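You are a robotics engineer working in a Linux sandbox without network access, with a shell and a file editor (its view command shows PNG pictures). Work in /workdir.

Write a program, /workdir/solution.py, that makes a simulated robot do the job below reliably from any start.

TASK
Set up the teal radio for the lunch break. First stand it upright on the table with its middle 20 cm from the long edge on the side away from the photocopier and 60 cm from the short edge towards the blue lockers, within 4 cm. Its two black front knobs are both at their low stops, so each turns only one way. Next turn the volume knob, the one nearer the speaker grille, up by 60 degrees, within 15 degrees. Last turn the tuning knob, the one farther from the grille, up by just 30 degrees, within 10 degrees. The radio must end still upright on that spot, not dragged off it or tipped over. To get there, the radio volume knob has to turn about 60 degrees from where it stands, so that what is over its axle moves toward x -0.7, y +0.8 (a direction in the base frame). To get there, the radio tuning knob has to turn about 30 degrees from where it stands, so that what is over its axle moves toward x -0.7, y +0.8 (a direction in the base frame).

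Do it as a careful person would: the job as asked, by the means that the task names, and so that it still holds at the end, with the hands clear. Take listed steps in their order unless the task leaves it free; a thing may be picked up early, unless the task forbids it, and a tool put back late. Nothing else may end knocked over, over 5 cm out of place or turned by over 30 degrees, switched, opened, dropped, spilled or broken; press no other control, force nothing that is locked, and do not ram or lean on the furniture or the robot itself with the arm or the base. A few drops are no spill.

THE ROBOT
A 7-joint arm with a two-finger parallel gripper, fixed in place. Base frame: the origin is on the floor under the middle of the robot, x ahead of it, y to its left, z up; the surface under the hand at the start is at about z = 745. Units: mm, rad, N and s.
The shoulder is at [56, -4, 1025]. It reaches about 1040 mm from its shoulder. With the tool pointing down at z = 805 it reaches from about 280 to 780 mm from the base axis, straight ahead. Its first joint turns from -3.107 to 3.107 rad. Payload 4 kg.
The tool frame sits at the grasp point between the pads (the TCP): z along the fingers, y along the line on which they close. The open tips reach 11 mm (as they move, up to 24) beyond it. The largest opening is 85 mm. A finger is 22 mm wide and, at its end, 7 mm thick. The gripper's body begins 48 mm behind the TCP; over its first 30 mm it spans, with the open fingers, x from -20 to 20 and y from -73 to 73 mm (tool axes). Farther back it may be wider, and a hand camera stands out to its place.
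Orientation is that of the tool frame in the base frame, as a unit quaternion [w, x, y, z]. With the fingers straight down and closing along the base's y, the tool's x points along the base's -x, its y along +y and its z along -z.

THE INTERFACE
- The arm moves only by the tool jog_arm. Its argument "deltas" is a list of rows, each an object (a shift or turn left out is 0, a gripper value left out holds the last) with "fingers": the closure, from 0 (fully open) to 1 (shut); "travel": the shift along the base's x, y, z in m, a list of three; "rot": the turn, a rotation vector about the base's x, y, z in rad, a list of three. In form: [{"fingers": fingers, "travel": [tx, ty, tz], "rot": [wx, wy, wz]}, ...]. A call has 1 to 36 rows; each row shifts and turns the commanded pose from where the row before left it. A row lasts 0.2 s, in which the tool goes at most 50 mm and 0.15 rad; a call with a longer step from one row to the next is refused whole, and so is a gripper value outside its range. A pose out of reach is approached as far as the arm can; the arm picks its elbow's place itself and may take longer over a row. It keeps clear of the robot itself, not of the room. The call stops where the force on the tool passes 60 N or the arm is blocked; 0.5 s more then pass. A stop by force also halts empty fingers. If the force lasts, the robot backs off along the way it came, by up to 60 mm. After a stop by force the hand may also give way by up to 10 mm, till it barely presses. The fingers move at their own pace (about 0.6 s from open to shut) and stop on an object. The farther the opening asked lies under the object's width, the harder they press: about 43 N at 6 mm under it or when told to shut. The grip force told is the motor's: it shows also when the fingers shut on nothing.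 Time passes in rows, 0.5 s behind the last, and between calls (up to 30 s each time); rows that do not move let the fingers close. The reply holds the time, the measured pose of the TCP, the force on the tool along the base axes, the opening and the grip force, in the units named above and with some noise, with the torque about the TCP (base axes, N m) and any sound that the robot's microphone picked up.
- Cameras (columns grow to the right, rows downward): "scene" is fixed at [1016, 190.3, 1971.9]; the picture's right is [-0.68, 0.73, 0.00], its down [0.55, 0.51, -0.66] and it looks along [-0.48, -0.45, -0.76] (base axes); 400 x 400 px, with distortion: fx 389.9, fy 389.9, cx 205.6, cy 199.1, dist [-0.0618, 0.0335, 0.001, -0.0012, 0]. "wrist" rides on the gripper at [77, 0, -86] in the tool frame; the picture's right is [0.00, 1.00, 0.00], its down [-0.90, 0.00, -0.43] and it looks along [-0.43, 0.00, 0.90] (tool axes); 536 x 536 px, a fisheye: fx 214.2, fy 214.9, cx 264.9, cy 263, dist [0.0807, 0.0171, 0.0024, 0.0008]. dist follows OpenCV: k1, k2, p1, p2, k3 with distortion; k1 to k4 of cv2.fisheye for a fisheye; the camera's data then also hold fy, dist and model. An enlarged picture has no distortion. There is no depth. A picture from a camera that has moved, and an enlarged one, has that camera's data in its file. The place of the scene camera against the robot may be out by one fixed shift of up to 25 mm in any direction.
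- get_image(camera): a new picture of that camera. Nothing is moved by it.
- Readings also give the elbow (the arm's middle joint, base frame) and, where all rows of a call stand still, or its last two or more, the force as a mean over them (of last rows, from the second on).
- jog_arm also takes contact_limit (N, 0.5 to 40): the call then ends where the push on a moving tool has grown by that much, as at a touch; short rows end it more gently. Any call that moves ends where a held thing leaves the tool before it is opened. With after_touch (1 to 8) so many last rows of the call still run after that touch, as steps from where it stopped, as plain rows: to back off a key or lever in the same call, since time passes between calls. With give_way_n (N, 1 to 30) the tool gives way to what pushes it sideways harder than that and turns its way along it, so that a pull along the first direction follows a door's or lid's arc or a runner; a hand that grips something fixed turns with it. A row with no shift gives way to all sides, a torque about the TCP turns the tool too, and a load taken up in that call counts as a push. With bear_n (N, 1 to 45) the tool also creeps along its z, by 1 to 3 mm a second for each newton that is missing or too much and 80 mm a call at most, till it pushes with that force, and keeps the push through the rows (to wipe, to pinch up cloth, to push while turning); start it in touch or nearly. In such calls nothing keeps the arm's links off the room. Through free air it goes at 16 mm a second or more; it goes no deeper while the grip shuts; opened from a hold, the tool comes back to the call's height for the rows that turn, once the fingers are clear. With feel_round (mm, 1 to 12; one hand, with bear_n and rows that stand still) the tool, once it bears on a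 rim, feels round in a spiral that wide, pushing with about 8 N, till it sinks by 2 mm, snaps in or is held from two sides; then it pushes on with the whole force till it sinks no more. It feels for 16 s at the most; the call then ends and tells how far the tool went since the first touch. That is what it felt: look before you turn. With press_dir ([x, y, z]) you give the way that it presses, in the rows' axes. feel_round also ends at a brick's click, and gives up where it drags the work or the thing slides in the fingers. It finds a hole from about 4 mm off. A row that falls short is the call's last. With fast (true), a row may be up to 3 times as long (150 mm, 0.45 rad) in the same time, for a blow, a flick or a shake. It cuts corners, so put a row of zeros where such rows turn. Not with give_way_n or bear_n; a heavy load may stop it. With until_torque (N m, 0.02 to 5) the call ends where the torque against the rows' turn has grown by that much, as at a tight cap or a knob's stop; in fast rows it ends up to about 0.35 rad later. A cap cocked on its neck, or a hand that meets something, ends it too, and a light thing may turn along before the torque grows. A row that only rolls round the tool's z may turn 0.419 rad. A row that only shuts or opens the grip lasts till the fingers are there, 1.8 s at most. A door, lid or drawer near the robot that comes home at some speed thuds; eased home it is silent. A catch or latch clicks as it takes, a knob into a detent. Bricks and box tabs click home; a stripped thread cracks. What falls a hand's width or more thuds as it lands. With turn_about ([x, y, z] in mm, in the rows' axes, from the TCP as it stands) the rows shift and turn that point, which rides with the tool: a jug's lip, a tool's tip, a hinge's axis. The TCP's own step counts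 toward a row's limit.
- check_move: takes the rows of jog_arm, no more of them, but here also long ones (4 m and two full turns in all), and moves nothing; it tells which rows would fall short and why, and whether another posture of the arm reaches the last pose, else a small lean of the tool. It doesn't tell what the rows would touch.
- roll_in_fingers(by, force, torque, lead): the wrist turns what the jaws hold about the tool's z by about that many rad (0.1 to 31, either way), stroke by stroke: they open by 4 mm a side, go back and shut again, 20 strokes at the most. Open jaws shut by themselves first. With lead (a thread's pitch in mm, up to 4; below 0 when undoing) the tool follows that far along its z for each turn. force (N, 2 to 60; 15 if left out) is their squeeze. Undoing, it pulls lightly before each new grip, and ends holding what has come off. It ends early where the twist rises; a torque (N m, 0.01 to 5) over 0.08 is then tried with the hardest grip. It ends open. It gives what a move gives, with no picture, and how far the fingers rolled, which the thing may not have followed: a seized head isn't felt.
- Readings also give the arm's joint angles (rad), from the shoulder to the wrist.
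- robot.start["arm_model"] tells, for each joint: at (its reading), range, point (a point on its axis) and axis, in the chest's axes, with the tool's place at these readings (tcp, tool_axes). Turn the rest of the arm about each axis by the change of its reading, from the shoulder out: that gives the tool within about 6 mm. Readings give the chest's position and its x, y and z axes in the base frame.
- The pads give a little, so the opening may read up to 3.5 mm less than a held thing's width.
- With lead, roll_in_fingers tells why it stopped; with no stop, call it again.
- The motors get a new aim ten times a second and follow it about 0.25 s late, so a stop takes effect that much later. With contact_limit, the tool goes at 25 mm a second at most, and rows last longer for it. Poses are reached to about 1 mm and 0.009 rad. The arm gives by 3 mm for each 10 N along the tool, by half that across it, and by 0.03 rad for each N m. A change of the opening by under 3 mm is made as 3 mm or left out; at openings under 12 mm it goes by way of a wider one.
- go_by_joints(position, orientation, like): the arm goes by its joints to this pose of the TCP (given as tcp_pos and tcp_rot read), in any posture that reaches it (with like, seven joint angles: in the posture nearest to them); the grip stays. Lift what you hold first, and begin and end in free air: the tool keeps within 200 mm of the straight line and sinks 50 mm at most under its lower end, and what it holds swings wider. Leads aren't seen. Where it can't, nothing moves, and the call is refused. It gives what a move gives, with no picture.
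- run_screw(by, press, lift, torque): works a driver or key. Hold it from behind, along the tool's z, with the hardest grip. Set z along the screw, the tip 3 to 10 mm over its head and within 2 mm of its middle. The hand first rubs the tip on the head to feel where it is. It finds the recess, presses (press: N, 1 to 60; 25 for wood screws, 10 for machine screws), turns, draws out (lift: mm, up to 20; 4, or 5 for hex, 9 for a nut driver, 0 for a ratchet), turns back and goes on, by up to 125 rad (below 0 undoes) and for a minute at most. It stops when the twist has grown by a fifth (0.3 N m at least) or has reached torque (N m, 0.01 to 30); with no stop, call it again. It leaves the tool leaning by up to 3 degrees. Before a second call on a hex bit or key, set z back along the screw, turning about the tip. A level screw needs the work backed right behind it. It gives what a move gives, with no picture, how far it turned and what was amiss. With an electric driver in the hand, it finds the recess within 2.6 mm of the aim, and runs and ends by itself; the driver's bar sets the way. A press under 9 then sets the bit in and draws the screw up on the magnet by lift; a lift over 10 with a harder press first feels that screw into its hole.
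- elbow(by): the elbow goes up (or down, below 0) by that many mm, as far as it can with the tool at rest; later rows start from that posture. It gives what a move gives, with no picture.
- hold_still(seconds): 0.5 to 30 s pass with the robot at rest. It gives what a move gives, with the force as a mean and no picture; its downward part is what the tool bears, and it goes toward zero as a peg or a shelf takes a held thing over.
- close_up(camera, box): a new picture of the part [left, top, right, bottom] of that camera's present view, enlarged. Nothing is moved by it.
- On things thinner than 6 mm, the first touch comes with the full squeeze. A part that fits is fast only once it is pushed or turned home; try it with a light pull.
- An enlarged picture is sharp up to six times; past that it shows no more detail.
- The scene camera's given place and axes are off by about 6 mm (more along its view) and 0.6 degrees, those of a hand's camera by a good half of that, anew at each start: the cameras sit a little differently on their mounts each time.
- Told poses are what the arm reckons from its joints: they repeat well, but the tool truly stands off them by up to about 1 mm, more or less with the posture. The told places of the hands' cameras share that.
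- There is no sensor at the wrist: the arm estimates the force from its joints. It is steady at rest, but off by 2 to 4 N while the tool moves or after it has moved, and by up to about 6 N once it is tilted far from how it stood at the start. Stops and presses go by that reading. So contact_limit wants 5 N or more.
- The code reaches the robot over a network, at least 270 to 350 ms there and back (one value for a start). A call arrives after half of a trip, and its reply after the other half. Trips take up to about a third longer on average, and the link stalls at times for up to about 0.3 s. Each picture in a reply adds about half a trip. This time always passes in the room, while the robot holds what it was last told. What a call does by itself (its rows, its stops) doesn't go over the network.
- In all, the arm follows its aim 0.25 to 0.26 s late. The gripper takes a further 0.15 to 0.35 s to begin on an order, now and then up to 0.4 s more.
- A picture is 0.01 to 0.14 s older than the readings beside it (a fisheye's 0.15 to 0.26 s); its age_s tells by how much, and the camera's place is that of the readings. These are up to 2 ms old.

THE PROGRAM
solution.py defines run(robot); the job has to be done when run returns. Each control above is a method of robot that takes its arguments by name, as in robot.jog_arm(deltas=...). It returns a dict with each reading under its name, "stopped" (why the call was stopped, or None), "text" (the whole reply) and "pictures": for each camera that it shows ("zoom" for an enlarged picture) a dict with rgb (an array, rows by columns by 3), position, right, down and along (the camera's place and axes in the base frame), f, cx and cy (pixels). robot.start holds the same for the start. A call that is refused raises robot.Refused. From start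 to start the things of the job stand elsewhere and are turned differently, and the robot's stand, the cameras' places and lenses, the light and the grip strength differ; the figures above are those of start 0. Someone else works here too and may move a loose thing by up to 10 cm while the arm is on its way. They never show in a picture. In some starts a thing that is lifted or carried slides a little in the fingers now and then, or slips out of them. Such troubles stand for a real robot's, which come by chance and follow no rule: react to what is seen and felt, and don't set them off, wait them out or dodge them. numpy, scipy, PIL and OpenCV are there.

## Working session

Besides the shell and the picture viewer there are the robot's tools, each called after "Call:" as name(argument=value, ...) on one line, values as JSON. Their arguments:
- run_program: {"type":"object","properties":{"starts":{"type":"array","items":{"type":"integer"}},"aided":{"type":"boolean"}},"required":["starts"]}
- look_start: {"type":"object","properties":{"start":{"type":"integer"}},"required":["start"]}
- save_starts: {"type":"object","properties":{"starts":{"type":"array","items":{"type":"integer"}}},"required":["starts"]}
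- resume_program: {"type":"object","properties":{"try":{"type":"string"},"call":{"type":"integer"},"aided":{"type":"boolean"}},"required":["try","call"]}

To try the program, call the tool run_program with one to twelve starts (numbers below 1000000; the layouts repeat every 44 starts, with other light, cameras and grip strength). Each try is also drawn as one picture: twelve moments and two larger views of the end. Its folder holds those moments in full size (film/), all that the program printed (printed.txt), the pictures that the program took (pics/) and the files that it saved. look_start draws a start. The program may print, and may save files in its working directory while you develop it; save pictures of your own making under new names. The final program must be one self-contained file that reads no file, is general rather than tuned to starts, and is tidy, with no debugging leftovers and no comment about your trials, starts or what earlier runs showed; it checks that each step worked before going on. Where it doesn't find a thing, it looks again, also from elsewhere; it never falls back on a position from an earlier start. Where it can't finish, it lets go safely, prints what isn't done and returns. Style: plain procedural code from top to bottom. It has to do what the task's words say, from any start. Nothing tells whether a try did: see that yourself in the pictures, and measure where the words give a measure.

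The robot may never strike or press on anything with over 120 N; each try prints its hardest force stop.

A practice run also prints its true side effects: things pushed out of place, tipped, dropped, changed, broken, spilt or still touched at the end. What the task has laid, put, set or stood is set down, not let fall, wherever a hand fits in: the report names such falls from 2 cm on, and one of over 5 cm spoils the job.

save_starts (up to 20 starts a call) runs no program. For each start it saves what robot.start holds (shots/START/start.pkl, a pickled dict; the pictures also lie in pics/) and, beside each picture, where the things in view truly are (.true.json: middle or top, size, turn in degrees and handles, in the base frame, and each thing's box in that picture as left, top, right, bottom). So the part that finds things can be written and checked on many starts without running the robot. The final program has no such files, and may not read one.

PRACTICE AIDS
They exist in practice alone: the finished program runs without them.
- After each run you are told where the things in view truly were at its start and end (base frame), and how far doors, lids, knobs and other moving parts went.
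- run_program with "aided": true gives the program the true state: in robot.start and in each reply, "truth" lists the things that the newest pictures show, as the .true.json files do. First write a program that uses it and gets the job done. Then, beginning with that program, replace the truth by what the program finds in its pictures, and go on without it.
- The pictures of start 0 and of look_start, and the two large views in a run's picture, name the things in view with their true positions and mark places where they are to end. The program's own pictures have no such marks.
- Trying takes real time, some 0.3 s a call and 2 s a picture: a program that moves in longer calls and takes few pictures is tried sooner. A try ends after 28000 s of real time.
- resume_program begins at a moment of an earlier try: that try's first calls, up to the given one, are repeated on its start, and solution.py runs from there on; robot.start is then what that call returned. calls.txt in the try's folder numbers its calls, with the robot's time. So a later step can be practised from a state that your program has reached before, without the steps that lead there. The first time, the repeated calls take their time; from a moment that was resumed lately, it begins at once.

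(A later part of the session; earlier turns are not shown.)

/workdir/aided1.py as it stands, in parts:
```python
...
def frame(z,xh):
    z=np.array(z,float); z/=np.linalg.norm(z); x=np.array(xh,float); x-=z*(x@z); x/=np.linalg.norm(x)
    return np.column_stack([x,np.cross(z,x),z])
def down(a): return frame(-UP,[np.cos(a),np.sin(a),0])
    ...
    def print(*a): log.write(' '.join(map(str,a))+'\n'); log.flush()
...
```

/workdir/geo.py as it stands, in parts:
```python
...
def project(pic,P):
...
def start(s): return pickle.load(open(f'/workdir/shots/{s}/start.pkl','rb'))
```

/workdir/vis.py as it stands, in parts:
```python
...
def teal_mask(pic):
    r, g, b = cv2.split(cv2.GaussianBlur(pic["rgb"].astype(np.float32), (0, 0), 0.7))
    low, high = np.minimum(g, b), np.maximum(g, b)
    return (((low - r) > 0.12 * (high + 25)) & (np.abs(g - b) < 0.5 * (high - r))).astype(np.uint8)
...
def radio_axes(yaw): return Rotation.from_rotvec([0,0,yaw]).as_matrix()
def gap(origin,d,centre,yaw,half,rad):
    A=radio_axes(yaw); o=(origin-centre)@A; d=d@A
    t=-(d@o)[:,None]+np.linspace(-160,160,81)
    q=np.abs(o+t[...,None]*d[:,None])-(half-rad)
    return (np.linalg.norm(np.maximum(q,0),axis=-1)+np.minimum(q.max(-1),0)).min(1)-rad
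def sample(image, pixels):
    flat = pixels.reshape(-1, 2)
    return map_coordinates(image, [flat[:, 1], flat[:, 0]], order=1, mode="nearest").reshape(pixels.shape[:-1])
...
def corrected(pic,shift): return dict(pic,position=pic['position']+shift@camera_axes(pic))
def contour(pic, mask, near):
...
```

View /workdir/m1.png

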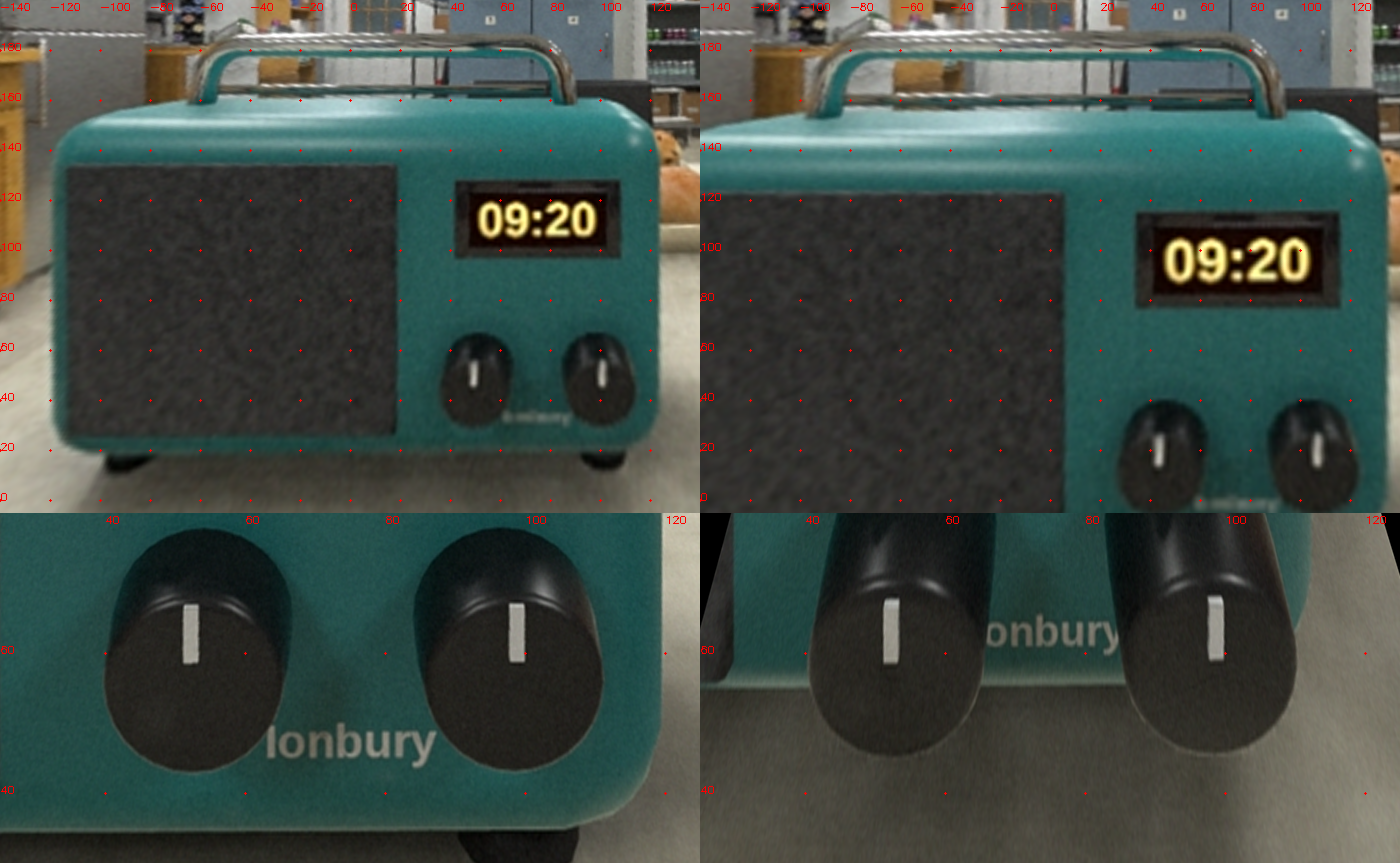

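```bash
cd /workdir; cat > cal3.py <<'E'
from vis import *
import pickle,glob,re
SH=pickle.load(open('shifts.pkl','rb')); D=[]; tops=[]
for f in sorted(glob.glob('runs/008_*/keep.pkl')):
    k=pickle.load(open(f,'rb')); s=int(re.search(r'start(\d+)',f)[1])
    for n,pic in k.items():
        if n not in ('a','b','c','over0','low0','after0'): continue
        T={t['name']:t for t in pic['truth']}
        if 'radio' not in T: continue
        pic=corrected(pic,SH[s]); c=np.array(T['radio']['centre']); yaw=np.radians(T['radio']['yaw']); o=contour(pic,teal_mask(pic),c)
        if o is not None: D.append((n,pic,o,c,yaw))
        if n=='over0':
            X,Y=np.meshgrid(np.arange(-140,140.),np.arange(-55,55.)); P=np.stack([X,Y,np.full(X.shape,160.)],-1)@radio_axes(yaw).T+[c[0],c[1],745]
            tops.append(sample(teal_mask(pic).astype(float),project(pic,P)))
def res(x,sel):
    return np.concatenate([gap(pic['position'],o,np.array([c[0],c[1],745+(x[0]+x[1])/2]),yaw,np.array([x[2],x[3],(x[1]-x[0])/2]),x[4]) for n,pic,o,c,yaw in sel])
x=least_squares(lambda x:res(x,D),[12,155,128,42,15.],loss='arctan',f_scale=2.5,bounds=([0,140,115,35,5],[30,170,135,48,30]),max_nfev=40).x; print(x.round(2))
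for n in ('a','b','c','over0','low0','after0'): print(n,np.percentile(res(x,[d for d in D if d[0]==n]),[5,25,50,75,95]).round(1))
m=np.mean(tops,0); print([(y-55,round(m[y,60:200].mean(),1)) for y in range(10,105,2)]); print([(x-140,round(m[55+32,x],1)) for x in range(5,275,10)])
E
python3 cal3.py
```

```text
[ 30.   153.42 128.09  42.17  19.61]
a [-19.5 -10.1  -4.2  -1.3   2.4]
b [-31.   -9.6  -3.3   0.    2.3]
c [-31.1  -3.9  -1.1   0.9   2.7]
over0 [-1.5 -0.3  0.5  1.2  2.1]
low0 [-2.5 -0.8 -0.   0.9  1.9]
after0 [-8.  -1.6 -0.3  1.2  2. ]
[(-45, np.float64(0.0)), (-43, np.float64(0.0)), (-41, np.float64(0.0)), (-39, np.float64(0.3)), (-37, np.float64(0.7)), (-35, np.float64(1.0)), (-33, np.float64(1.0)), (-31, np.float64(1.0)), (-29, np.float64(1.0)), (-27, np.float64(1.0)), (-25, np.float64(1.0)), (-23, np.float64(1.0)), (-21, np.float64(1.0)), (-19, np.float64(1.0)), (-17, np.float64(1.0)), (-15, np.float64(1.0)), (-13, np.float64(1.0)), (-11, np.float64(1.0)), (-9, np.float64(1.0)), (-7, np.float64(0.7)), (-5, np.float64(0.2)), (-3, np.float64(0.0)), (-1, np.float64(0.0)), (1, np.float64(0.0)), (3, np.float64(0.0)), (5, np.float64(0.3)), (7, np.float64(0.6)), (9, np.float64(0.9)), (11, np.float64(1.0)), (13, np.float64(1.0)), (15, np.float64(1.0)), (17, np.float64(1.0)), (19, np.float64(1.0)), (21, np.float64(1.0)), (23, np.float64(1.0)), (25, np.float64(1.0)), (27, np.float64(0.9)), (29, np.float64(0.6)), (31, np.float64(0.1)), (33, np.float64(0.2)), (35, np.float64(0.7)), (37, np.float64(0.7)), (39, np.float64(0.3)), (41, np.float64(0.1)), (43, np.float64(0.0)), (45, np.float64(0.0)), (47, np.float64(0.0)), (49, np.float64(0.0))]
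[(-135, np.float64(0.0)), (-125, np.float64(0.0)), (-115, np.float64(0.4)), (-105, np.float64(0.2)), (-95, np.float64(0.1)), (-85, np.float64(0.1)), (-75, np.float64(0.1)), (-65, np.float64(0.0)), (-55, np.float64(0.1)), (-45, np.float64(0.1)), (-35, np.float64(0.2)), (-25, np.float64(0.0)), (-15, np.float64(0.0)), (-5, np.float64(0.2)), (5, np.float64(0.0)), (15, np.float64(0.1)), (25, np.float64(0.2)), (35, np.float64(0.0)), (45, np.float64(0.1)), (55, np.float64(0.1)), (65, np.float64(0.0)), (75, np.float64(0.0)), (85, np.float64(1.0)), (95, np.float64(1.0)), (105, np.float64(0.9)), (115, np.float64(0.7)), (125, np.float64(0.0))]
```

```bash
cd /workdir; cat > solution.py <<'E'
"""Stands the teal radio on its spot, then turns up its volume knob and its tuning knob.

Lengths are in mm and angles in rad. The radio's own axes: x along it towards the knobs' end,
y from its front to its back, z up from the table. A radio pose is (x, y, heading of its own x).
"""
import cv2
import numpy as np
from scipy.ndimage import map_coordinates
from scipy.optimize import least_squares
from scipy.spatial.transform import Rotation

UP = np.array([0.0, 0.0, 1.0])

# The room: the table is to the robot's right, with the photocopier beyond it and the lockers ahead.
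TABLE_Z = 745.0
TO_LOCKERS = np.array([1.0, 0.0, 0.0])
AWAY_FROM_COPIER = np.array([0.0, 1.0, 0.0])

# The job: the spot, and for each knob its name, its place along the radio and its turn.
FROM_LONG_EDGE = 200.0
FROM_SHORT_EDGE = 600.0
KNOBS = (("volume", 52.0, np.radians(60)), ("tuning", 99.0, np.radians(30)))

# The radio.
BODY_MIDDLE = np.array([0.0, 0.0, 84.0])
BODY_HALF = np.array([128.0, 42.0, 69.5])
BODY_ROUNDING = 19.5
HANDLE_Z = 184.0
KNOB_FACE_Y = -62.0
KNOB_Z = 56.0
KNOB_RADIUS = 13.0

# The arm and the hand.
SHOULDER = np.array([60.0, 0.0, 1025.0])
WRIST_REACH = 712.0
WRIST_TO_TCP = 310.0
ROLL_RANGE = np.radians(162)
TCP_TO_TIPS = 23.0
OPEN, ROUND_HANDLE, ROUND_KNOB, ON_KNOB, SHUT = 0.0, 0.45, 0.55, 0.74, 1.0

# How the job is done.
SURVEY_SPOTS = ([0, -420, 1200], [250, -300, 1200], [400, -370, 1170])
SPARE_SPOTS = ([150, -480, 1180], [450, -180, 1180], [-150, -330, 1200], [330, -480, 1120])
HOVER_Z = TABLE_Z + 295
GRIP_Z = TABLE_Z + HANDLE_Z + 5
CARRY_LIFT = 17.0
KNOB_TILT = np.radians(25)
KNOB_FIRST_ROLL = np.radians(-22)
KNOB_BITE = 11.0
MOST_ROUNDS = 24


# ---------------------------------------------------------------- geometry

def unit(vectors):
    vectors = np.asarray(vectors, float)
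    return vectors / np.linalg.norm(vectors, axis=-1, keepdims=True)


def wrap(angle):
    return (angle + np.pi) % (2 * np.pi) - np.pi


def turned(axis, angle):
    return Rotation.from_rotvec(np.asarray(axis, float) * angle).as_matrix()


def level(angle):
    return np.array([np.cos(angle), np.sin(angle), 0.0])


def grid(*axes):
    return np.stack(np.meshgrid(*axes, indexing="ij"), -1).reshape(-1, len(axes))


def on_radio(pose, points):
    """Points in the radio's own axes, brought into the base frame."""
    return np.asarray(points, float) @ turned(UP, pose[2]).T + [pose[0], pose[1], TABLE_Z]


def is_near(pose, other, distance, degrees):
    return np.hypot(*(pose - other)[:2]) < distance and abs(wrap(pose[2] - other[2])) < np.radians(degrees)


# ---------------------------------------------------------------- cameras

def camera_axes(picture):
    return np.array([picture["right"], picture["down"], picture["along"]], float)


def project(picture, points):
    x, y, z = np.moveaxis((points - picture["position"]) @ camera_axes(picture).T, -1, 0)
    if picture.get("model") == "fisheye":
        radius = np.hypot(x, y) + 1e-9
        angle = np.arctan2(radius, z)
        scale = angle * np.polyval([*picture["dist"][::-1], 1.0], angle ** 2) / radius
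        a, b = x * scale, y * scale
    else:
        k1, k2, p1, p2, k3 = picture.get("dist", np.zeros(5))
        a, b = np.clip([x, y] / np.maximum(z, 1.0), -3, 3)
        r2 = a * a + b * b
        scale = np.polyval([k3, k2, k1, 1.0], r2)
        a, b = (a * scale + 2 * p1 * a * b + p2 * (r2 + 2 * a * a),
                b * scale + 2 * p2 * a * b + p1 * (r2 + 2 * b * b))
    return np.stack([picture["cx"] + picture["f"] * a, picture["cy"] + picture.get("fy", picture["f"]) * b], -1)


def rays(picture, pixels):
    lens = np.array([[picture["f"], 0, picture["cx"]], [0, picture.get("fy", picture["f"]), picture["cy"]], [0, 0, 1]])
    undistort = cv2.fisheye.undistortPoints if picture.get("model") == "fisheye" else cv2.undistortPoints
    flat = undistort(pixels.reshape(-1, 1, 2), lens, np.asarray(picture.get("dist", np.zeros(5)), float))
    return unit(np.column_stack([flat.reshape(-1, 2), np.ones(len(flat))]) @ camera_axes(picture))


def in_view(picture, pixels):
    half = picture["rgb"].shape[0] / 2
    order = 2 if picture.get("model") == "fisheye" else np.inf
    return np.linalg.norm(pixels - half, order, axis=-1) < half - 5


def sample(image, pixels):
    return map_coordinates(image, [pixels[..., 1], pixels[..., 0]], order=1, mode="nearest")


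def fit_dark_outline(picture, brightness, points, outward, freedoms, span):
    """The shift, made of the given freedoms, that lays points on a dark thing's outline; and the contrast there."""
    best = np.zeros(3)
    for reach, step in ((span, 1.0), (1.5, 0.25)):
        shifts = best + grid(*[np.arange(-reach, reach + step, step)] * len(freedoms)) @ freedoms
        outer, inner = (sample(brightness, project(picture, points + side * outward + shifts[:, None]))
                        for side in (0.8, -0.8))
        contrast = ((outer - inner) / (outer + inner + 1)).mean(1)
        best = shifts[contrast.argmax()]
    return best, contrast.max()


def mount_error(start, pictures):
    """How far the hand camera sits from its stated place, in its own axes, judged by the open finger pads."""
    stated, tool = start["pictures"]["wrist"], orientation(start)
    mounted = dict(stated, position=(stated["position"] - start["tcp_pos"]) @ tool,
                   **{axis: stated[axis] @ tool for axis in ("right", "down", "along")})
    edges = (([-5, 42.5, 11], [5, 42.5, 11], [0, -1, 0]),
             ([-11, 42.5, 3], [-11, 42.5, -12], [0, -1, 0]),
             ([10.3, 43.5, 9.3], [10.3, 47.5, 9.3], [0.83, 0, 0.56]))
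    points = np.vstack([np.linspace(a, b, 5) * [1, side, 1] for a, b, _ in edges for side in (-1, 1)])
    outward = np.vstack([np.linspace(n, n, 5) * [1, side, 1] for _, _, n in edges for side in (-1, 1)])
    brightness = cv2.GaussianBlur(np.max([p["rgb"].mean(2) for p in pictures], 0), (0, 0), 0.8)
    shift, contrast = fit_dark_outline(mounted, brightness, points, outward, np.eye(3), 14)
    return -camera_axes(mounted) @ shift if contrast > 0.2 else np.zeros(3)


def corrected(picture, error):
    return dict(picture, position=picture["position"] + error @ camera_axes(picture))


def hand_picture(arm):
    return corrected(arm["robot"].get_image(camera="wrist")["pictures"]["wrist"], arm["mount error"])


# ---------------------------------------------------------------- seeing the table

def find_edge(pictures, outward, offsets, stretch):
    """The straight edge in the table's plane that all pictures agree on, as (outward normal, offset), or None.

    It is sought at the given offsets along about that outward direction, over a stretch of its length.
    """
    slants = np.radians(np.arange(-5, 5.1, 0.5))
    scores = []
    for slant in slants:
        normal = turned(UP, slant) @ outward
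        plane = offsets[:, None, None] * normal + stretch[:, None] * np.cross(UP, normal) + TABLE_Z * UP
        strengths = []
        for picture in pictures:
            pixels = project(picture, plane)
            flat = np.dstack([sample(np.log(picture["rgb"][..., c] + 20.0), pixels) for c in range(3)])
            step = np.gradient(cv2.GaussianBlur(flat, (0, 0), sigmaX=3, sigmaY=1.5), axis=0)
            strength = np.minimum(np.linalg.norm(step, axis=2) / 0.012, 1.0)
            strength = strength * np.linalg.norm(step, axis=2) / cv2.dilate(np.linalg.norm(step, axis=2) + 1e-9, np.ones((9, 1)))
            strengths.append(np.where(in_view(picture, pixels), strength, 0.5).mean(1))
        scores.append(np.mean(strengths, 0))
    scores = np.array(scores)
    best, at = np.unravel_index(scores.argmax(), scores.shape)
    rival = scores[:, np.abs(offsets - offsets[at]) > 30].max()
    DEBUG.append((round(scores.max(), 2), round(rival, 2)))
    if scores.max() < 1.2 * rival:
        return None
    return turned(UP, slants[best]) @ outward, offsets[at]


DEBUG = []


def find_goal(pictures, radio):
    """The pose that the radio is to end in, its front away from the lockers, or None."""
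    middle = on_radio(radio, [0, 0, 0])
    inside = middle @ AWAY_FROM_COPIER
    along = middle @ np.cross(UP, AWAY_FROM_COPIER)
    long_edge = find_edge(pictures, AWAY_FROM_COPIER, np.arange(inside, -60, 2.0), along + np.arange(-550, 550, 8.0))
    if long_edge is None:
        return None
    inside = middle @ TO_LOCKERS
    short_edge = find_edge(pictures, TO_LOCKERS, inside + np.arange(0, 800, 2.0), long_edge[1] - np.arange(60, 540, 8.0))
    if short_edge is None:
        return None
    x, y = np.linalg.solve([long_edge[0][:2], short_edge[0][:2]],
                           [long_edge[1] - FROM_LONG_EDGE, short_edge[1] - FROM_SHORT_EDGE])
    return np.array([x, y, np.arctan2(-long_edge[0][1], -long_edge[0][0])])


# ---------------------------------------------------------------- seeing the radio

def teal(picture):
    red, green, blue = cv2.split(cv2.GaussianBlur(picture["rgb"].astype(np.float32), (0, 0), 0.7))
    low, high = np.minimum(green, blue), np.maximum(green, blue)
    return ((low - red > 0.12 * (high + 25)) & (np.abs(green - blue) < 0.5 * (high - red))).astype(np.float32)


def rough_radio(pictures):
    """Where the radio's top best fits the teal in the pictures (front and back not told apart), or None."""
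    xs, ys = np.arange(-500, 900, 8.0), np.arange(-1000, -100, 8.0)
    cells = grid(xs, ys, [TABLE_Z + BODY_MIDDLE[2] + BODY_HALF[2] - 10])
    votes, seen = 0.0, 0.0
    for picture in pictures:
        pixels = project(picture, cells)
        votes = votes + in_view(picture, pixels) * sample(teal(picture), pixels)
        seen = seen + in_view(picture, pixels)
    share = (votes / np.maximum(seen, min(2, len(pictures)))).reshape(len(xs), len(ys))
    window = grid(*[np.arange(-160, 161, 8.0)] * 2, [0.0])
    best = (0.0, None)
    for heading in np.radians(np.arange(0, 180, 6)):
        beyond = (np.abs(window @ turned(UP, heading)) - BODY_HALF)[:, :2].max(1).reshape(41, 41)
        top, rim = beyond < 0, (beyond > 4) & (beyond < 24)
        fit = cv2.filter2D(share, -1, top / top.sum() - 0.4 * rim / rim.sum(), borderType=cv2.BORDER_CONSTANT)
        if fit.max() > best[0]:
            i, j = np.unravel_index(fit.argmax(), fit.shape)
            best = (fit.max(), np.array([xs[i], ys[j], heading]))
    DEBUG.append(round(best[0], 2))
    return best[1] if best[0] > 0.3 else None


def facing(pictures, pose):
    """The pose or its half turn, whichever has the grille and the aerial where the pictures show no teal."""
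    patches = ((grid(np.arange(-100, 10, 10), [-43], np.arange(40, 125, 10)), [0, -1, 0]),
               (grid(np.arange(-100, 70, 5), [31.5], [160]), [0, 0, 1]))
    choices = (pose, np.array([pose[0], pose[1], wrap(pose[2] + np.pi)]))
    evidence = [0.0, 0.0]
    for picture in pictures:
        mask = teal(picture)
        for index, choice in enumerate(choices):
            for patch, normal in patches:
                points = on_radio(choice, patch)
                pixels = project(picture, points)
                squareness = unit(picture["position"] - points.mean(0)) @ turned(UP, choice[2]) @ normal
                weight = max(0.0, squareness - (0.8 if normal[2] else 0.3))
                evidence[index] += weight * np.mean(in_view(picture, pixels) * (0.5 - sample(mask, pixels)))
    DEBUG.append(round(abs(evidence[0] - evidence[1]), 2))
    return choices[int(np.argmax(evidence))]


def outline_gaps(pose, origin, directions):
    """By how much each ray misses the radio's body; below 0 where it goes through."""
    axes = turned(UP, pose[2])
    origin, directions = (origin - on_radio(pose, BODY_MIDDLE)) @ axes, directions @ axes
    depths = np.linspace(-160, 160, 81) - (directions @ origin)[:, None]
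    beyond = np.abs(origin + depths[..., None] * directions[:, None]) - (BODY_HALF - BODY_ROUNDING)
    return (np.linalg.norm(np.maximum(beyond, 0), axis=-1) + np.minimum(beyond.max(-1), 0)).min(1) - BODY_ROUNDING


def fit_radio(picture):
    """The upright radio's pose from its outline in a picture from above, and the share of the outline that fits."""
    pose = rough_radio([picture])
    if pose is None:
        return None, 0.0
    mask = cv2.morphologyEx(teal(picture), cv2.MORPH_CLOSE, np.ones((5, 5))).astype(np.uint8)
    outlines = [o.reshape(-1, 2).astype(float) for o in cv2.findContours(mask, cv2.RETR_EXTERNAL, cv2.CHAIN_APPROX_NONE)[0]]
    pixels = np.vstack([o for o in outlines if len(o) > 60] or outlines)
    directions = rays(picture, pixels[in_view(picture, pixels)][::3])
    directions = directions[outline_gaps(pose, picture["position"], directions) < 40]
    if len(directions) < 40:
        return None, 0.0
    for tolerance in (10.0, 3.0):
        fit = least_squares(outline_gaps, pose, args=(picture["position"], directions), loss="arctan",
                            f_scale=tolerance, x_scale=[1, 1, 0.01], max_nfev=30)
        pose = fit.x
    return pose, np.mean(np.abs(fit.fun) < 3)


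# ---------------------------------------------------------------- seeing a knob

def see_knob(arm, radio, along):
    """The middle of a knob's face and its pointer's angle, clockwise from the top, or None."""
    expected = on_radio(radio, [along, KNOB_FACE_Y, KNOB_Z])
    whole = hand_picture(arm)
    column, row = project(whole, expected)
    half = 42 * whole["f"] / np.linalg.norm(expected - whole["position"])
    box = [int(v) for v in (column - half, row - half, column + half, row + half)]
    picture = corrected(arm["robot"].close_up(camera="wrist", box=box)["pictures"]["zoom"], arm["mount error"])
    return read_knob(picture, expected, turned(UP, radio[2]))


def read_knob(picture, expected, axes):
    right, back = axes[:, 0], axes[:, 1]
    colours = cv2.GaussianBlur(picture["rgb"].astype(float), (0, 0), 1.0)
    arc = np.radians(np.arange(-80, 81, 8))[:, None]
    lower, upper = np.sin(arc) * right - np.cos(arc) * UP, np.sin(arc) * right + np.cos(arc) * UP
    points = expected + np.vstack([KNOB_RADIUS * lower, KNOB_RADIUS * upper + 19 * back])
    shift, contrast = fit_dark_outline(picture, colours[..., 1], points, np.vstack([lower, upper]),
                                       np.array([right, back]), 14)
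    middle = expected + shift
    spots = grid(*[np.arange(-12, 12.1, 0.2)] * 2)
    white = sample(colours.min(2), project(picture, middle + spots @ [right, UP]))
    on_face = np.linalg.norm(spots, axis=1) < KNOB_RADIUS - 2
    dark, bright = np.percentile(white[on_face], [50, 98])
    marked = (on_face & (white > (dark + bright) / 2)).reshape(121, 121).astype(np.uint8)
    _, labels, stats, _ = cv2.connectedComponentsWithStats(marked)
    if contrast < 0.08 or bright < 1.6 * dark or len(stats) < 2:
        return None
    mark = spots[labels.ravel() == 1 + stats[1:, cv2.CC_STAT_AREA].argmax()]
    spreads, directions = np.linalg.eigh(np.cov(mark.T))
    pointer = directions[:, 1] * np.sign(directions[:, 1] @ mark.mean(0))
    DEBUG.append((round(contrast, 2), round(bright / dark, 1), np.sqrt(spreads).round(1), round(np.linalg.norm(mark.mean(0) - 7 * pointer), 1)))
    if spreads[1] < 4 * spreads[0] or np.linalg.norm(mark.mean(0) - 7 * pointer) > 3:
        return None
    return middle, np.arctan2(*pointer)


# ---------------------------------------------------------------- moving

def orientation(reading):
    w, x, y, z = reading["tcp_rot"]
    return Rotation.from_quat([x, y, z, w]).as_matrix()


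def tcp(arm):
    return np.array(arm["now"]["tcp_pos"], float)


def bearing(point):
    return np.arctan2(point[1] - SHOULDER[1], point[0] - SHOULDER[0])


def hand_heading(arm):
    """The heading of the tool's x, counted on through the turn that the last joint has made."""
    side = orientation(arm["now"])[:, 1]
    about = bearing(tcp(arm)) + arm["now"]["joint angles"][6]
    return about + wrap(np.arctan2(side[1], side[0]) + np.pi / 2 - about)


def pointing_down(point, heading):
    """The tool pointing down at that point, leaning outward only as far as the arm's reach calls for."""
    upright = np.column_stack([level(heading), level(heading - np.pi / 2), -UP])
    for lean in np.radians(np.arange(0, 30, 0.5)):
        leaning = turned(level(bearing(point) - np.pi / 2), lean) @ upright
        if np.linalg.norm(point - WRIST_TO_TCP * leaning[:, 2] - SHOULDER) < WRIST_REACH:
            break
    return leaning


def follow(arm, poses, fingers=None, **options):
    """Takes the tool through poses, one to a row. True if it got to the last one."""
    points, axes = zip((tcp(arm), orientation(arm["now"])), *poses)
    rows = [{"travel": ((points[i + 1] - points[i]) / 1000).tolist(),
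             "rot": Rotation.from_matrix(axes[i + 1] @ axes[i].T).as_rotvec().tolist()} for i in range(len(poses))]
    if fingers is not None:
        rows[0]["fingers"] = fingers
    for first in range(0, len(rows), 36):
        arm["now"] = arm["robot"].jog_arm(deltas=rows[first:first + 36], **options)
        if arm["now"]["stopped"]:
            return False
    miss = Rotation.from_matrix(axes[-1] @ orientation(arm["now"]).T).magnitude()
    return np.linalg.norm(tcp(arm) - points[-1]) < 8 and miss < 0.06


def go_straight(arm, point, axes=None, step=35.0, **options):
    start, start_axes = tcp(arm), orientation(arm["now"])
    turn = np.zeros(3) if axes is None else Rotation.from_matrix(axes @ start_axes.T).as_rotvec()
    count = int(max(np.linalg.norm(point - start) / step, np.linalg.norm(turn) / 0.12)) + 1
    return follow(arm, [(start + (point - start) * t, turned(turn, t) @ start_axes)
                        for t in np.arange(1, count + 1) / count], **options)


def go_above(arm, point, heading):
    """Goes, pointing down and clear of all on the table, to a point; the hand turns through the headings between."""
    point = np.asarray(point, float)
    rise(arm)
    start, start_heading = tcp(arm), hand_heading(arm)
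    count = int(max(np.linalg.norm(point - start) / 35, abs(heading - start_heading) / 0.11)) + 1
    way = [(start + (point - start) * t, start_heading + (heading - start_heading) * t)
           for t in np.arange(1, count + 1) / count]
    return follow(arm, [(p, pointing_down(p, h)) for p, h in way], fingers=OPEN)


def rise(arm):
    """Brings the hand straight up to the height at which it clears everything, and points it down."""
    point = np.append(tcp(arm)[:2], max(tcp(arm)[2], HOVER_Z))
    axes = pointing_down(point, hand_heading(arm))
    if point[2] - tcp(arm)[2] > 5 or axes[:, 2] @ orientation(arm["now"])[:, 2] < 0.999:
        go_straight(arm, point, axes)


def set_fingers(arm, closure):
    arm["now"] = arm["robot"].jog_arm(deltas=[{"fingers": closure}])


# ---------------------------------------------------------------- the steps of the job

def survey(arm):
    """Looks over the table from high up. Gives the radio's rough pose and its goal."""
    raw = []
    for spot in SURVEY_SPOTS + SPARE_SPOTS:
        go_above(arm, spot, -np.pi / 2)
        raw.append(arm["robot"].get_image(camera="wrist")["pictures"]["wrist"])
        if len(raw) < len(SURVEY_SPOTS):
            continue
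        arm["mount error"] = mount_error(arm["robot"].start, raw)
        pictures = [corrected(picture, arm["mount error"]) for picture in raw]
        radio = rough_radio(pictures[-3:])
        goal = None if radio is None else find_goal(pictures, radio)
        if goal is not None:
            return facing(pictures[-3:], radio), goal
    raise RuntimeError("the radio or the table's edges could not be found")


def grip_plan(radio, goal):
    """The hand's heading on the handle and the turn to give the radio, as far as the wrist's range goes."""
    plans = []
    short_way = wrap(goal[2] - radio[2])
    for heading in radio[2] + np.pi * np.arange(-3, 4):
        if abs(heading - bearing(radio)) < ROLL_RANGE:
            for wanted in (short_way, short_way - np.copysign(2 * np.pi, short_way)):
                turn = np.clip(heading + wanted, bearing(goal) - ROLL_RANGE, bearing(goal) + ROLL_RANGE) - heading
                plans.append((20 * abs(wanted - turn) + abs(wanted) + 0.1 * abs(heading - bearing(radio)), heading, turn))
    return min(plans)[1:]


def see_radio(arm):
    """The radio's pose as seen from where the hand is now, or None."""
    picture = hand_picture(arm)
    pose, share = fit_radio(picture)
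    print("   fit", None if pose is None else pose.round(2), round(share, 2))
    return facing([picture], pose) if share > 0.35 else None


def hover_over_radio(arm, radio, goal):
    """Brings the hand over the radio's handle, following the radio if it isn't where it was. Gives its pose."""
    for _ in range(6):
        go_above(arm, [radio[0], radio[1], HOVER_Z], grip_plan(radio, goal)[0])
        seen = see_radio(arm)
        if seen is None:
            radio = survey(arm)[0]
        elif is_near(seen, radio, 20, 10):
            return seen
        else:
            radio = seen
    raise RuntimeError("the radio was not seen standing upright")


def grip_handle(arm, radio, heading):
    """Goes down to the handle in stages, looking after each, and grips it. Gives the radio's pose, or None."""
    for height, fingers, slack in ((GRIP_Z + 45, OPEN, 15), (GRIP_Z, ROUND_HANDLE, 8)):
        point = np.array([radio[0], radio[1], height])
        heading += wrap(2 * (radio[2] - heading)) / 2
        axes = pointing_down(point, heading)
        if height == GRIP_Z:
            go_straight(arm, point + 40 * UP, axes, fingers=fingers)
            arrived = go_straight(arm, point, axes, step=5, contact_limit=8)
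        else:
            arrived = go_straight(arm, point, axes, step=20)
        seen, _ = fit_radio(hand_picture(arm))
        print("   stage", arrived, None if seen is None else seen.round(2), round(_, 2))
        if not arrived or seen is None:
            return None
        seen[2] = radio[2] + wrap(2 * (seen[2] - radio[2])) / 2
        if not is_near(seen, radio, slack, 6):
            return None
        radio = seen
    set_fingers(arm, SHUT)
    return radio if holds_handle(arm) else None


def holds_handle(arm):
    return 8 < arm["now"]["opening"] < 18


def bears_radio(arm, unloaded):
    return holds_handle(arm) and unloaded - arm["now"]["ft_force"][2] > 6


def carry(arm, radio, goal, turn):
    """Carries the gripped radio just above the table, so that it can't fall far, for as long as the grip holds."""
    unloaded = arm["now"]["ft_force"][2]
    offset, axes = tcp(arm) + CARRY_LIFT * UP - on_radio(radio, [0, 0, 0]), orientation(arm["now"])
    go_straight(arm, tcp(arm) + CARRY_LIFT * UP, step=5)
    way = carry_way(radio, np.array([goal[0], goal[1], radio[2] + turn]))
    poses = [(on_radio(p, [0, 0, 0]) + turned(UP, p[2] - radio[2]) @ offset, turned(UP, p[2] - radio[2]) @ axes)
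             for p in way]
    for first in range(0, len(poses), 8):
        if not (bears_radio(arm, unloaded) and follow(arm, poses[first:first + 8])):
            print("   carry ended", arm["now"]["opening"], arm["now"]["ft_force"], arm["now"]["stopped"])
            return


def carry_way(radio, end):
    lane = np.array([min(radio[0], end[0] + 170), end[1], radio[2]])
    way = []
    for a, b in ((radio, lane), (lane, end)):
        count = int(max(np.hypot(*(b - a)[:2]) / 16, abs(b[2] - a[2]) / 0.08)) + 1
        way += list(np.linspace(a, b, count + 1)[1:])
    return way


def let_go(arm):
    """Sets the radio down if the hand still has it, frees the handle and rises."""
    if holds_handle(arm) and tcp(arm)[2] > GRIP_Z + 2:
        go_straight(arm, np.append(tcp(arm)[:2], GRIP_Z - 3), step=4, contact_limit=9)
    if 2 < arm["now"]["opening"] < 40:
        set_fingers(arm, ROUND_HANDLE)
    rise(arm)
    set_fingers(arm, OPEN)


def knob_pose(face, radio, roll, gap):
    """The tool's pose with its tips that far in front of a knob's face, rolled about the knob's axle."""
    back = turned(UP, radio[2])[:, 1]
    fingers = back * np.cos(KNOB_TILT) - UP * np.sin(KNOB_TILT)
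    side = np.cross(back, UP)
    axes = turned(back, roll) @ np.column_stack([np.cross(side, fingers), side, fingers])
    return face - gap * back - TCP_TO_TIPS * axes[:, 2], axes


def viewing_pose(radio):
    """A pose before the knobs from which the camera sees both of their faces."""
    return knob_pose(on_radio(radio, [KNOBS[0][1] + 10, KNOB_FACE_Y, KNOB_Z + 8]), radio, 0.0, 90.0)


def twist_knob(arm, radio, along, face, angle):
    """Grips a knob, turns it about its axle, lets go and backs off. False if the knob wasn't there to grip."""
    roll = KNOB_FIRST_ROLL if angle > 0 else KNOB_FIRST_ROLL - angle
    back = turned(UP, radio[2])[:, 1]
    if not go_straight(arm, *knob_pose(face, radio, roll, 25.0), step=20, fingers=ROUND_KNOB):
        return False
    seen = see_knob(arm, radio, along)
    print("   near", None if seen is None else (seen[0] - face).round(1), arm["now"]["joint angles"])
    if seen is None or np.linalg.norm(seen[0] - face) > 6:
        return False
    face = (face + seen[0]) / 2
    gripped = go_straight(arm, *knob_pose(face, radio, roll, -KNOB_BITE), step=5, contact_limit=7)
    if gripped:
        set_fingers(arm, ON_KNOB)
        gripped = abs(arm["now"]["opening"] - 2 * KNOB_RADIUS) < 3.5
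        print("   grip", arm["now"]["opening"], arm["now"]["ft_force"], arm["now"]["grasp_force"])
    if gripped:
        rolls = np.linspace(roll, roll + angle, int(abs(angle) / 0.08) + 2)[1:]
        follow(arm, [knob_pose(face, radio, r, -KNOB_BITE) for r in rolls])
        print("   turned", arm["now"]["ft_force"], arm["now"]["stopped"])
    set_fingers(arm, ROUND_KNOB)
    go_straight(arm, tcp(arm) - 36 * back, step=10)
    return gripped


def turn_knobs(arm, radio, low_stops, done):
    """Turns the knobs that are still to do, in order, until each pointer shows its turn or the radio isn't where it was."""
    point, axes = viewing_pose(radio)
    if not (go_above(arm, np.append(point[:2], HOVER_Z), radio[2] + np.pi / 2) and go_straight(arm, point, axes, step=25)):
        return
    for name, along, wanted in KNOBS:
        for _ in range(4):
            seen = see_knob(arm, radio, along)
            if seen is None:
                return
            face, pointer = seen
            missing = wrap(low_stops.setdefault(name, pointer) + wanted - pointer)
            print("  ", name, face.round(1), np.degrees(pointer).round(1))
            done[name] = abs(missing) < np.radians(4)
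            if done[name]:
                break
            gripped = twist_knob(arm, radio, along, face, missing)
            go_straight(arm, point, axes, step=20)
            if not gripped:
                return
        if not done[name]:
            return


def run(robot):
    arm = {"robot": robot, "now": robot.start, "mount error": np.zeros(3)}
    done = {"place": False, "volume": False, "tuning": False}
    low_stops = {}
    try:
        radio, goal = survey(arm)
        print("survey", radio.round(2), goal.round(3), arm["mount error"].round(1))
        for _ in range(MOST_ROUNDS):
            radio = hover_over_radio(arm, radio, goal)
            done["place"] = is_near(radio, goal, 15, 7)
            if all(done.values()):
                break
            if done["place"]:
                turn_knobs(arm, radio, low_stops, done)
                continue
            heading, turn = grip_plan(radio, goal)
            gripped = grip_handle(arm, radio, heading)
            if gripped is not None:
                carry(arm, gripped, goal, turn)
                radio = np.append(tcp(arm)[:2], wrap(radio[2] + hand_heading(arm) - heading))
            let_go(arm)
    except (RuntimeError, robot.Refused) as trouble:
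        print("Stopped:", trouble)
        let_go(arm)
    print(done, DEBUG)
E
cat > test1.py <<'E'
import solution as S, numpy as np, pickle, glob, re, time
from geo import start, truth
np.set_printoptions(precision=1,suppress=True,linewidth=200)
def tr(pic):
    T={t['name']:t for t in pic['truth']}; r=T.get('radio'); return T,(None if r is None else np.array([*r['centre'][:2],np.radians(r['yaw'])]))
def err(a,b): return None if a is None else np.array([*(a-b)[:2],np.degrees(S.wrap(a[2]-b[2]))])
for f in sorted(glob.glob('runs/008_*/keep.pkl')):
    k=pickle.load(open(f,'rb')); s=int(re.search(r'start(\d+)',f)[1]); st=start(s); S.DEBUG.clear(); t0=time.time()
    e=S.mount_error(st,[k[n] for n in 'abc']); P={n:S.corrected(p,e) for n,p in k.items()}
    T={}
    for n in k: T.update(tr(k[n])[0])
    pics=[P[n] for n in 'abc']; r=S.facing(pics,S.rough_radio(pics)); g=S.find_goal(pics,r); tb=T['lunch table']['top']
    print(s,'rough',err(r,tr(k['start_scene'])[1]),'goal',err(g,np.array([tb[0],tb[1]+200,-np.pi/2])),[tuple(map(float,np.atleast_1d(d))) for d in S.DEBUG],round(time.time()-t0,1))
    line=''
    for n in ('over0','low0','after0'):
        S.DEBUG.clear(); p,sh=S.fit_radio(P[n]); p=S.facing([P[n]],p); line+=f'   {n} {err(p,tr(k[n])[1])} {sh:.2f} {S.DEBUG[0]:.2f} {S.DEBUG[1]:.2f}'
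    print(line); line=''
    for n,name,al in (('vol0z','volume',52),('vol4z','volume',52),('tun4z','tuning',99),('vol1','volume',52)):
        Tn,rp=tr(k[n]); kn=Tn.get(f'radio {name} knob')
        if rp is None or kn is None: continue
        ex=S.on_radio(rp,[al,-62,56]); S.DEBUG.clear(); o=S.read_knob(P[n],ex+[4,-5,0],S.turned(S.UP,rp[2]))
        line+=f'   {n} '+(f'{(o[0]-ex)[:2]} {np.degrees(o[1])-kn["now"]:.1f}' if o else 'None')+f' {[float(S.DEBUG[0][i]) for i in (0,1,3)] if S.DEBUG else ""}'
    print(line)
E
python3 test1.py
```

```text
1 rough [-1.  2. -1.] goal None [(0.73,), (0.3,), (0.91, 0.56), (0.76, 0.72)] 1.4
   over0 [-0.1  1.5  0. ] 1.00 0.74 0.14   low0 [0.5 1.3 0.6] 1.00 0.70 0.07   after0 [-0.8  0.2 -0.7] 1.00 0.68 0.14
   vol0z None [0.21, 2.7, 10.8]   vol4z None [0.22, 3.8, 3.3]   tun4z None [0.21, 3.2, 2.2]   vol1 None [0.13, 2.0, 7.7]
10 rough [ 0. -1.  0.] goal None [(0.74,), (0.45,), (0.78, 0.52), (0.77, 0.74)] 1.3
   over0 [-853.1   25.1   50.1] 0.48 0.85 0.00   low0 [ 0.9 -0.9  1.2] 0.76 0.74 0.08   after0 [-1.4  0.4 -0. ] 1.00 0.69 0.14
   vol0z None [0.22, 3.3, 11.2]   vol4z None [0.22, 4.0, 2.9]   tun4z None [0.21, 3.7, 2.3]   vol1 None [0.14, 2.3, 10.3]
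18 rough [-4. 21. -5.] goal None [(0.68,), (0.03,), (0.81, 0.51), (0.83, 0.74)] 1.5
   over0 [ 0.5  1.2 -0.5] 1.00 0.72 0.17   low0 [-0.9  0.9  0.2] 0.70 0.61 0.07   after0 [-0.3  1.  -0.1] 1.00 0.63 0.12
   vol0z None [0.21, 2.8, 10.3]   vol4z None [0.2, 3.6, 3.0]   tun4z None [0.21, 3.1, 2.1]   vol1 None [0.12, 2.2, 7.1]
2 rough [-1. -3. -2.] goal None [(0.77,), (0.24,), (0.83, 0.54), (0.81, 0.79)] 1.4
   over0 [ 0.8  1.4 -0.2] 1.00 0.75 0.14   low0 [ 1.3  1.1 -0.1] 0.84 0.73 0.08   after0 [ 0.6  1.6 -0. ] 1.00 0.73 0.14
   vol0z None [0.21, 2.4, 11.1]   vol4z None [0.21, 3.6, 2.9]   tun4z None [0.21, 3.3, 2.3]   vol1 None [0.14, 2.1, 10.0]
28 rough [-5.  0.  0.] goal None [(0.84,), (0.12,), (0.82, 0.5), (0.85, 0.77)] 1.3Traceback (most recent call last):
  File "/workdir/test1.py", line 16, in <module>
    S.DEBUG.clear(); p,sh=S.fit_radio(P[n]); p=S.facing([P[n]],p); line+=f'   {n} {err(p,tr(k[n])[1])} {sh:.2f} {S.DEBUG[0]:.2f} {S.DEBUG[1]:.2f}'
                                               ~~~~~~~~^^^^^^^^^^
  File "/workdir/solution.py", line 245, in facing
    choices = (pose, np.array([pose[0], pose[1], wrap(pose[2] + np.pi)]))
                               ~~~~^^^
TypeError: 'NoneType' object is not subscriptable
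```

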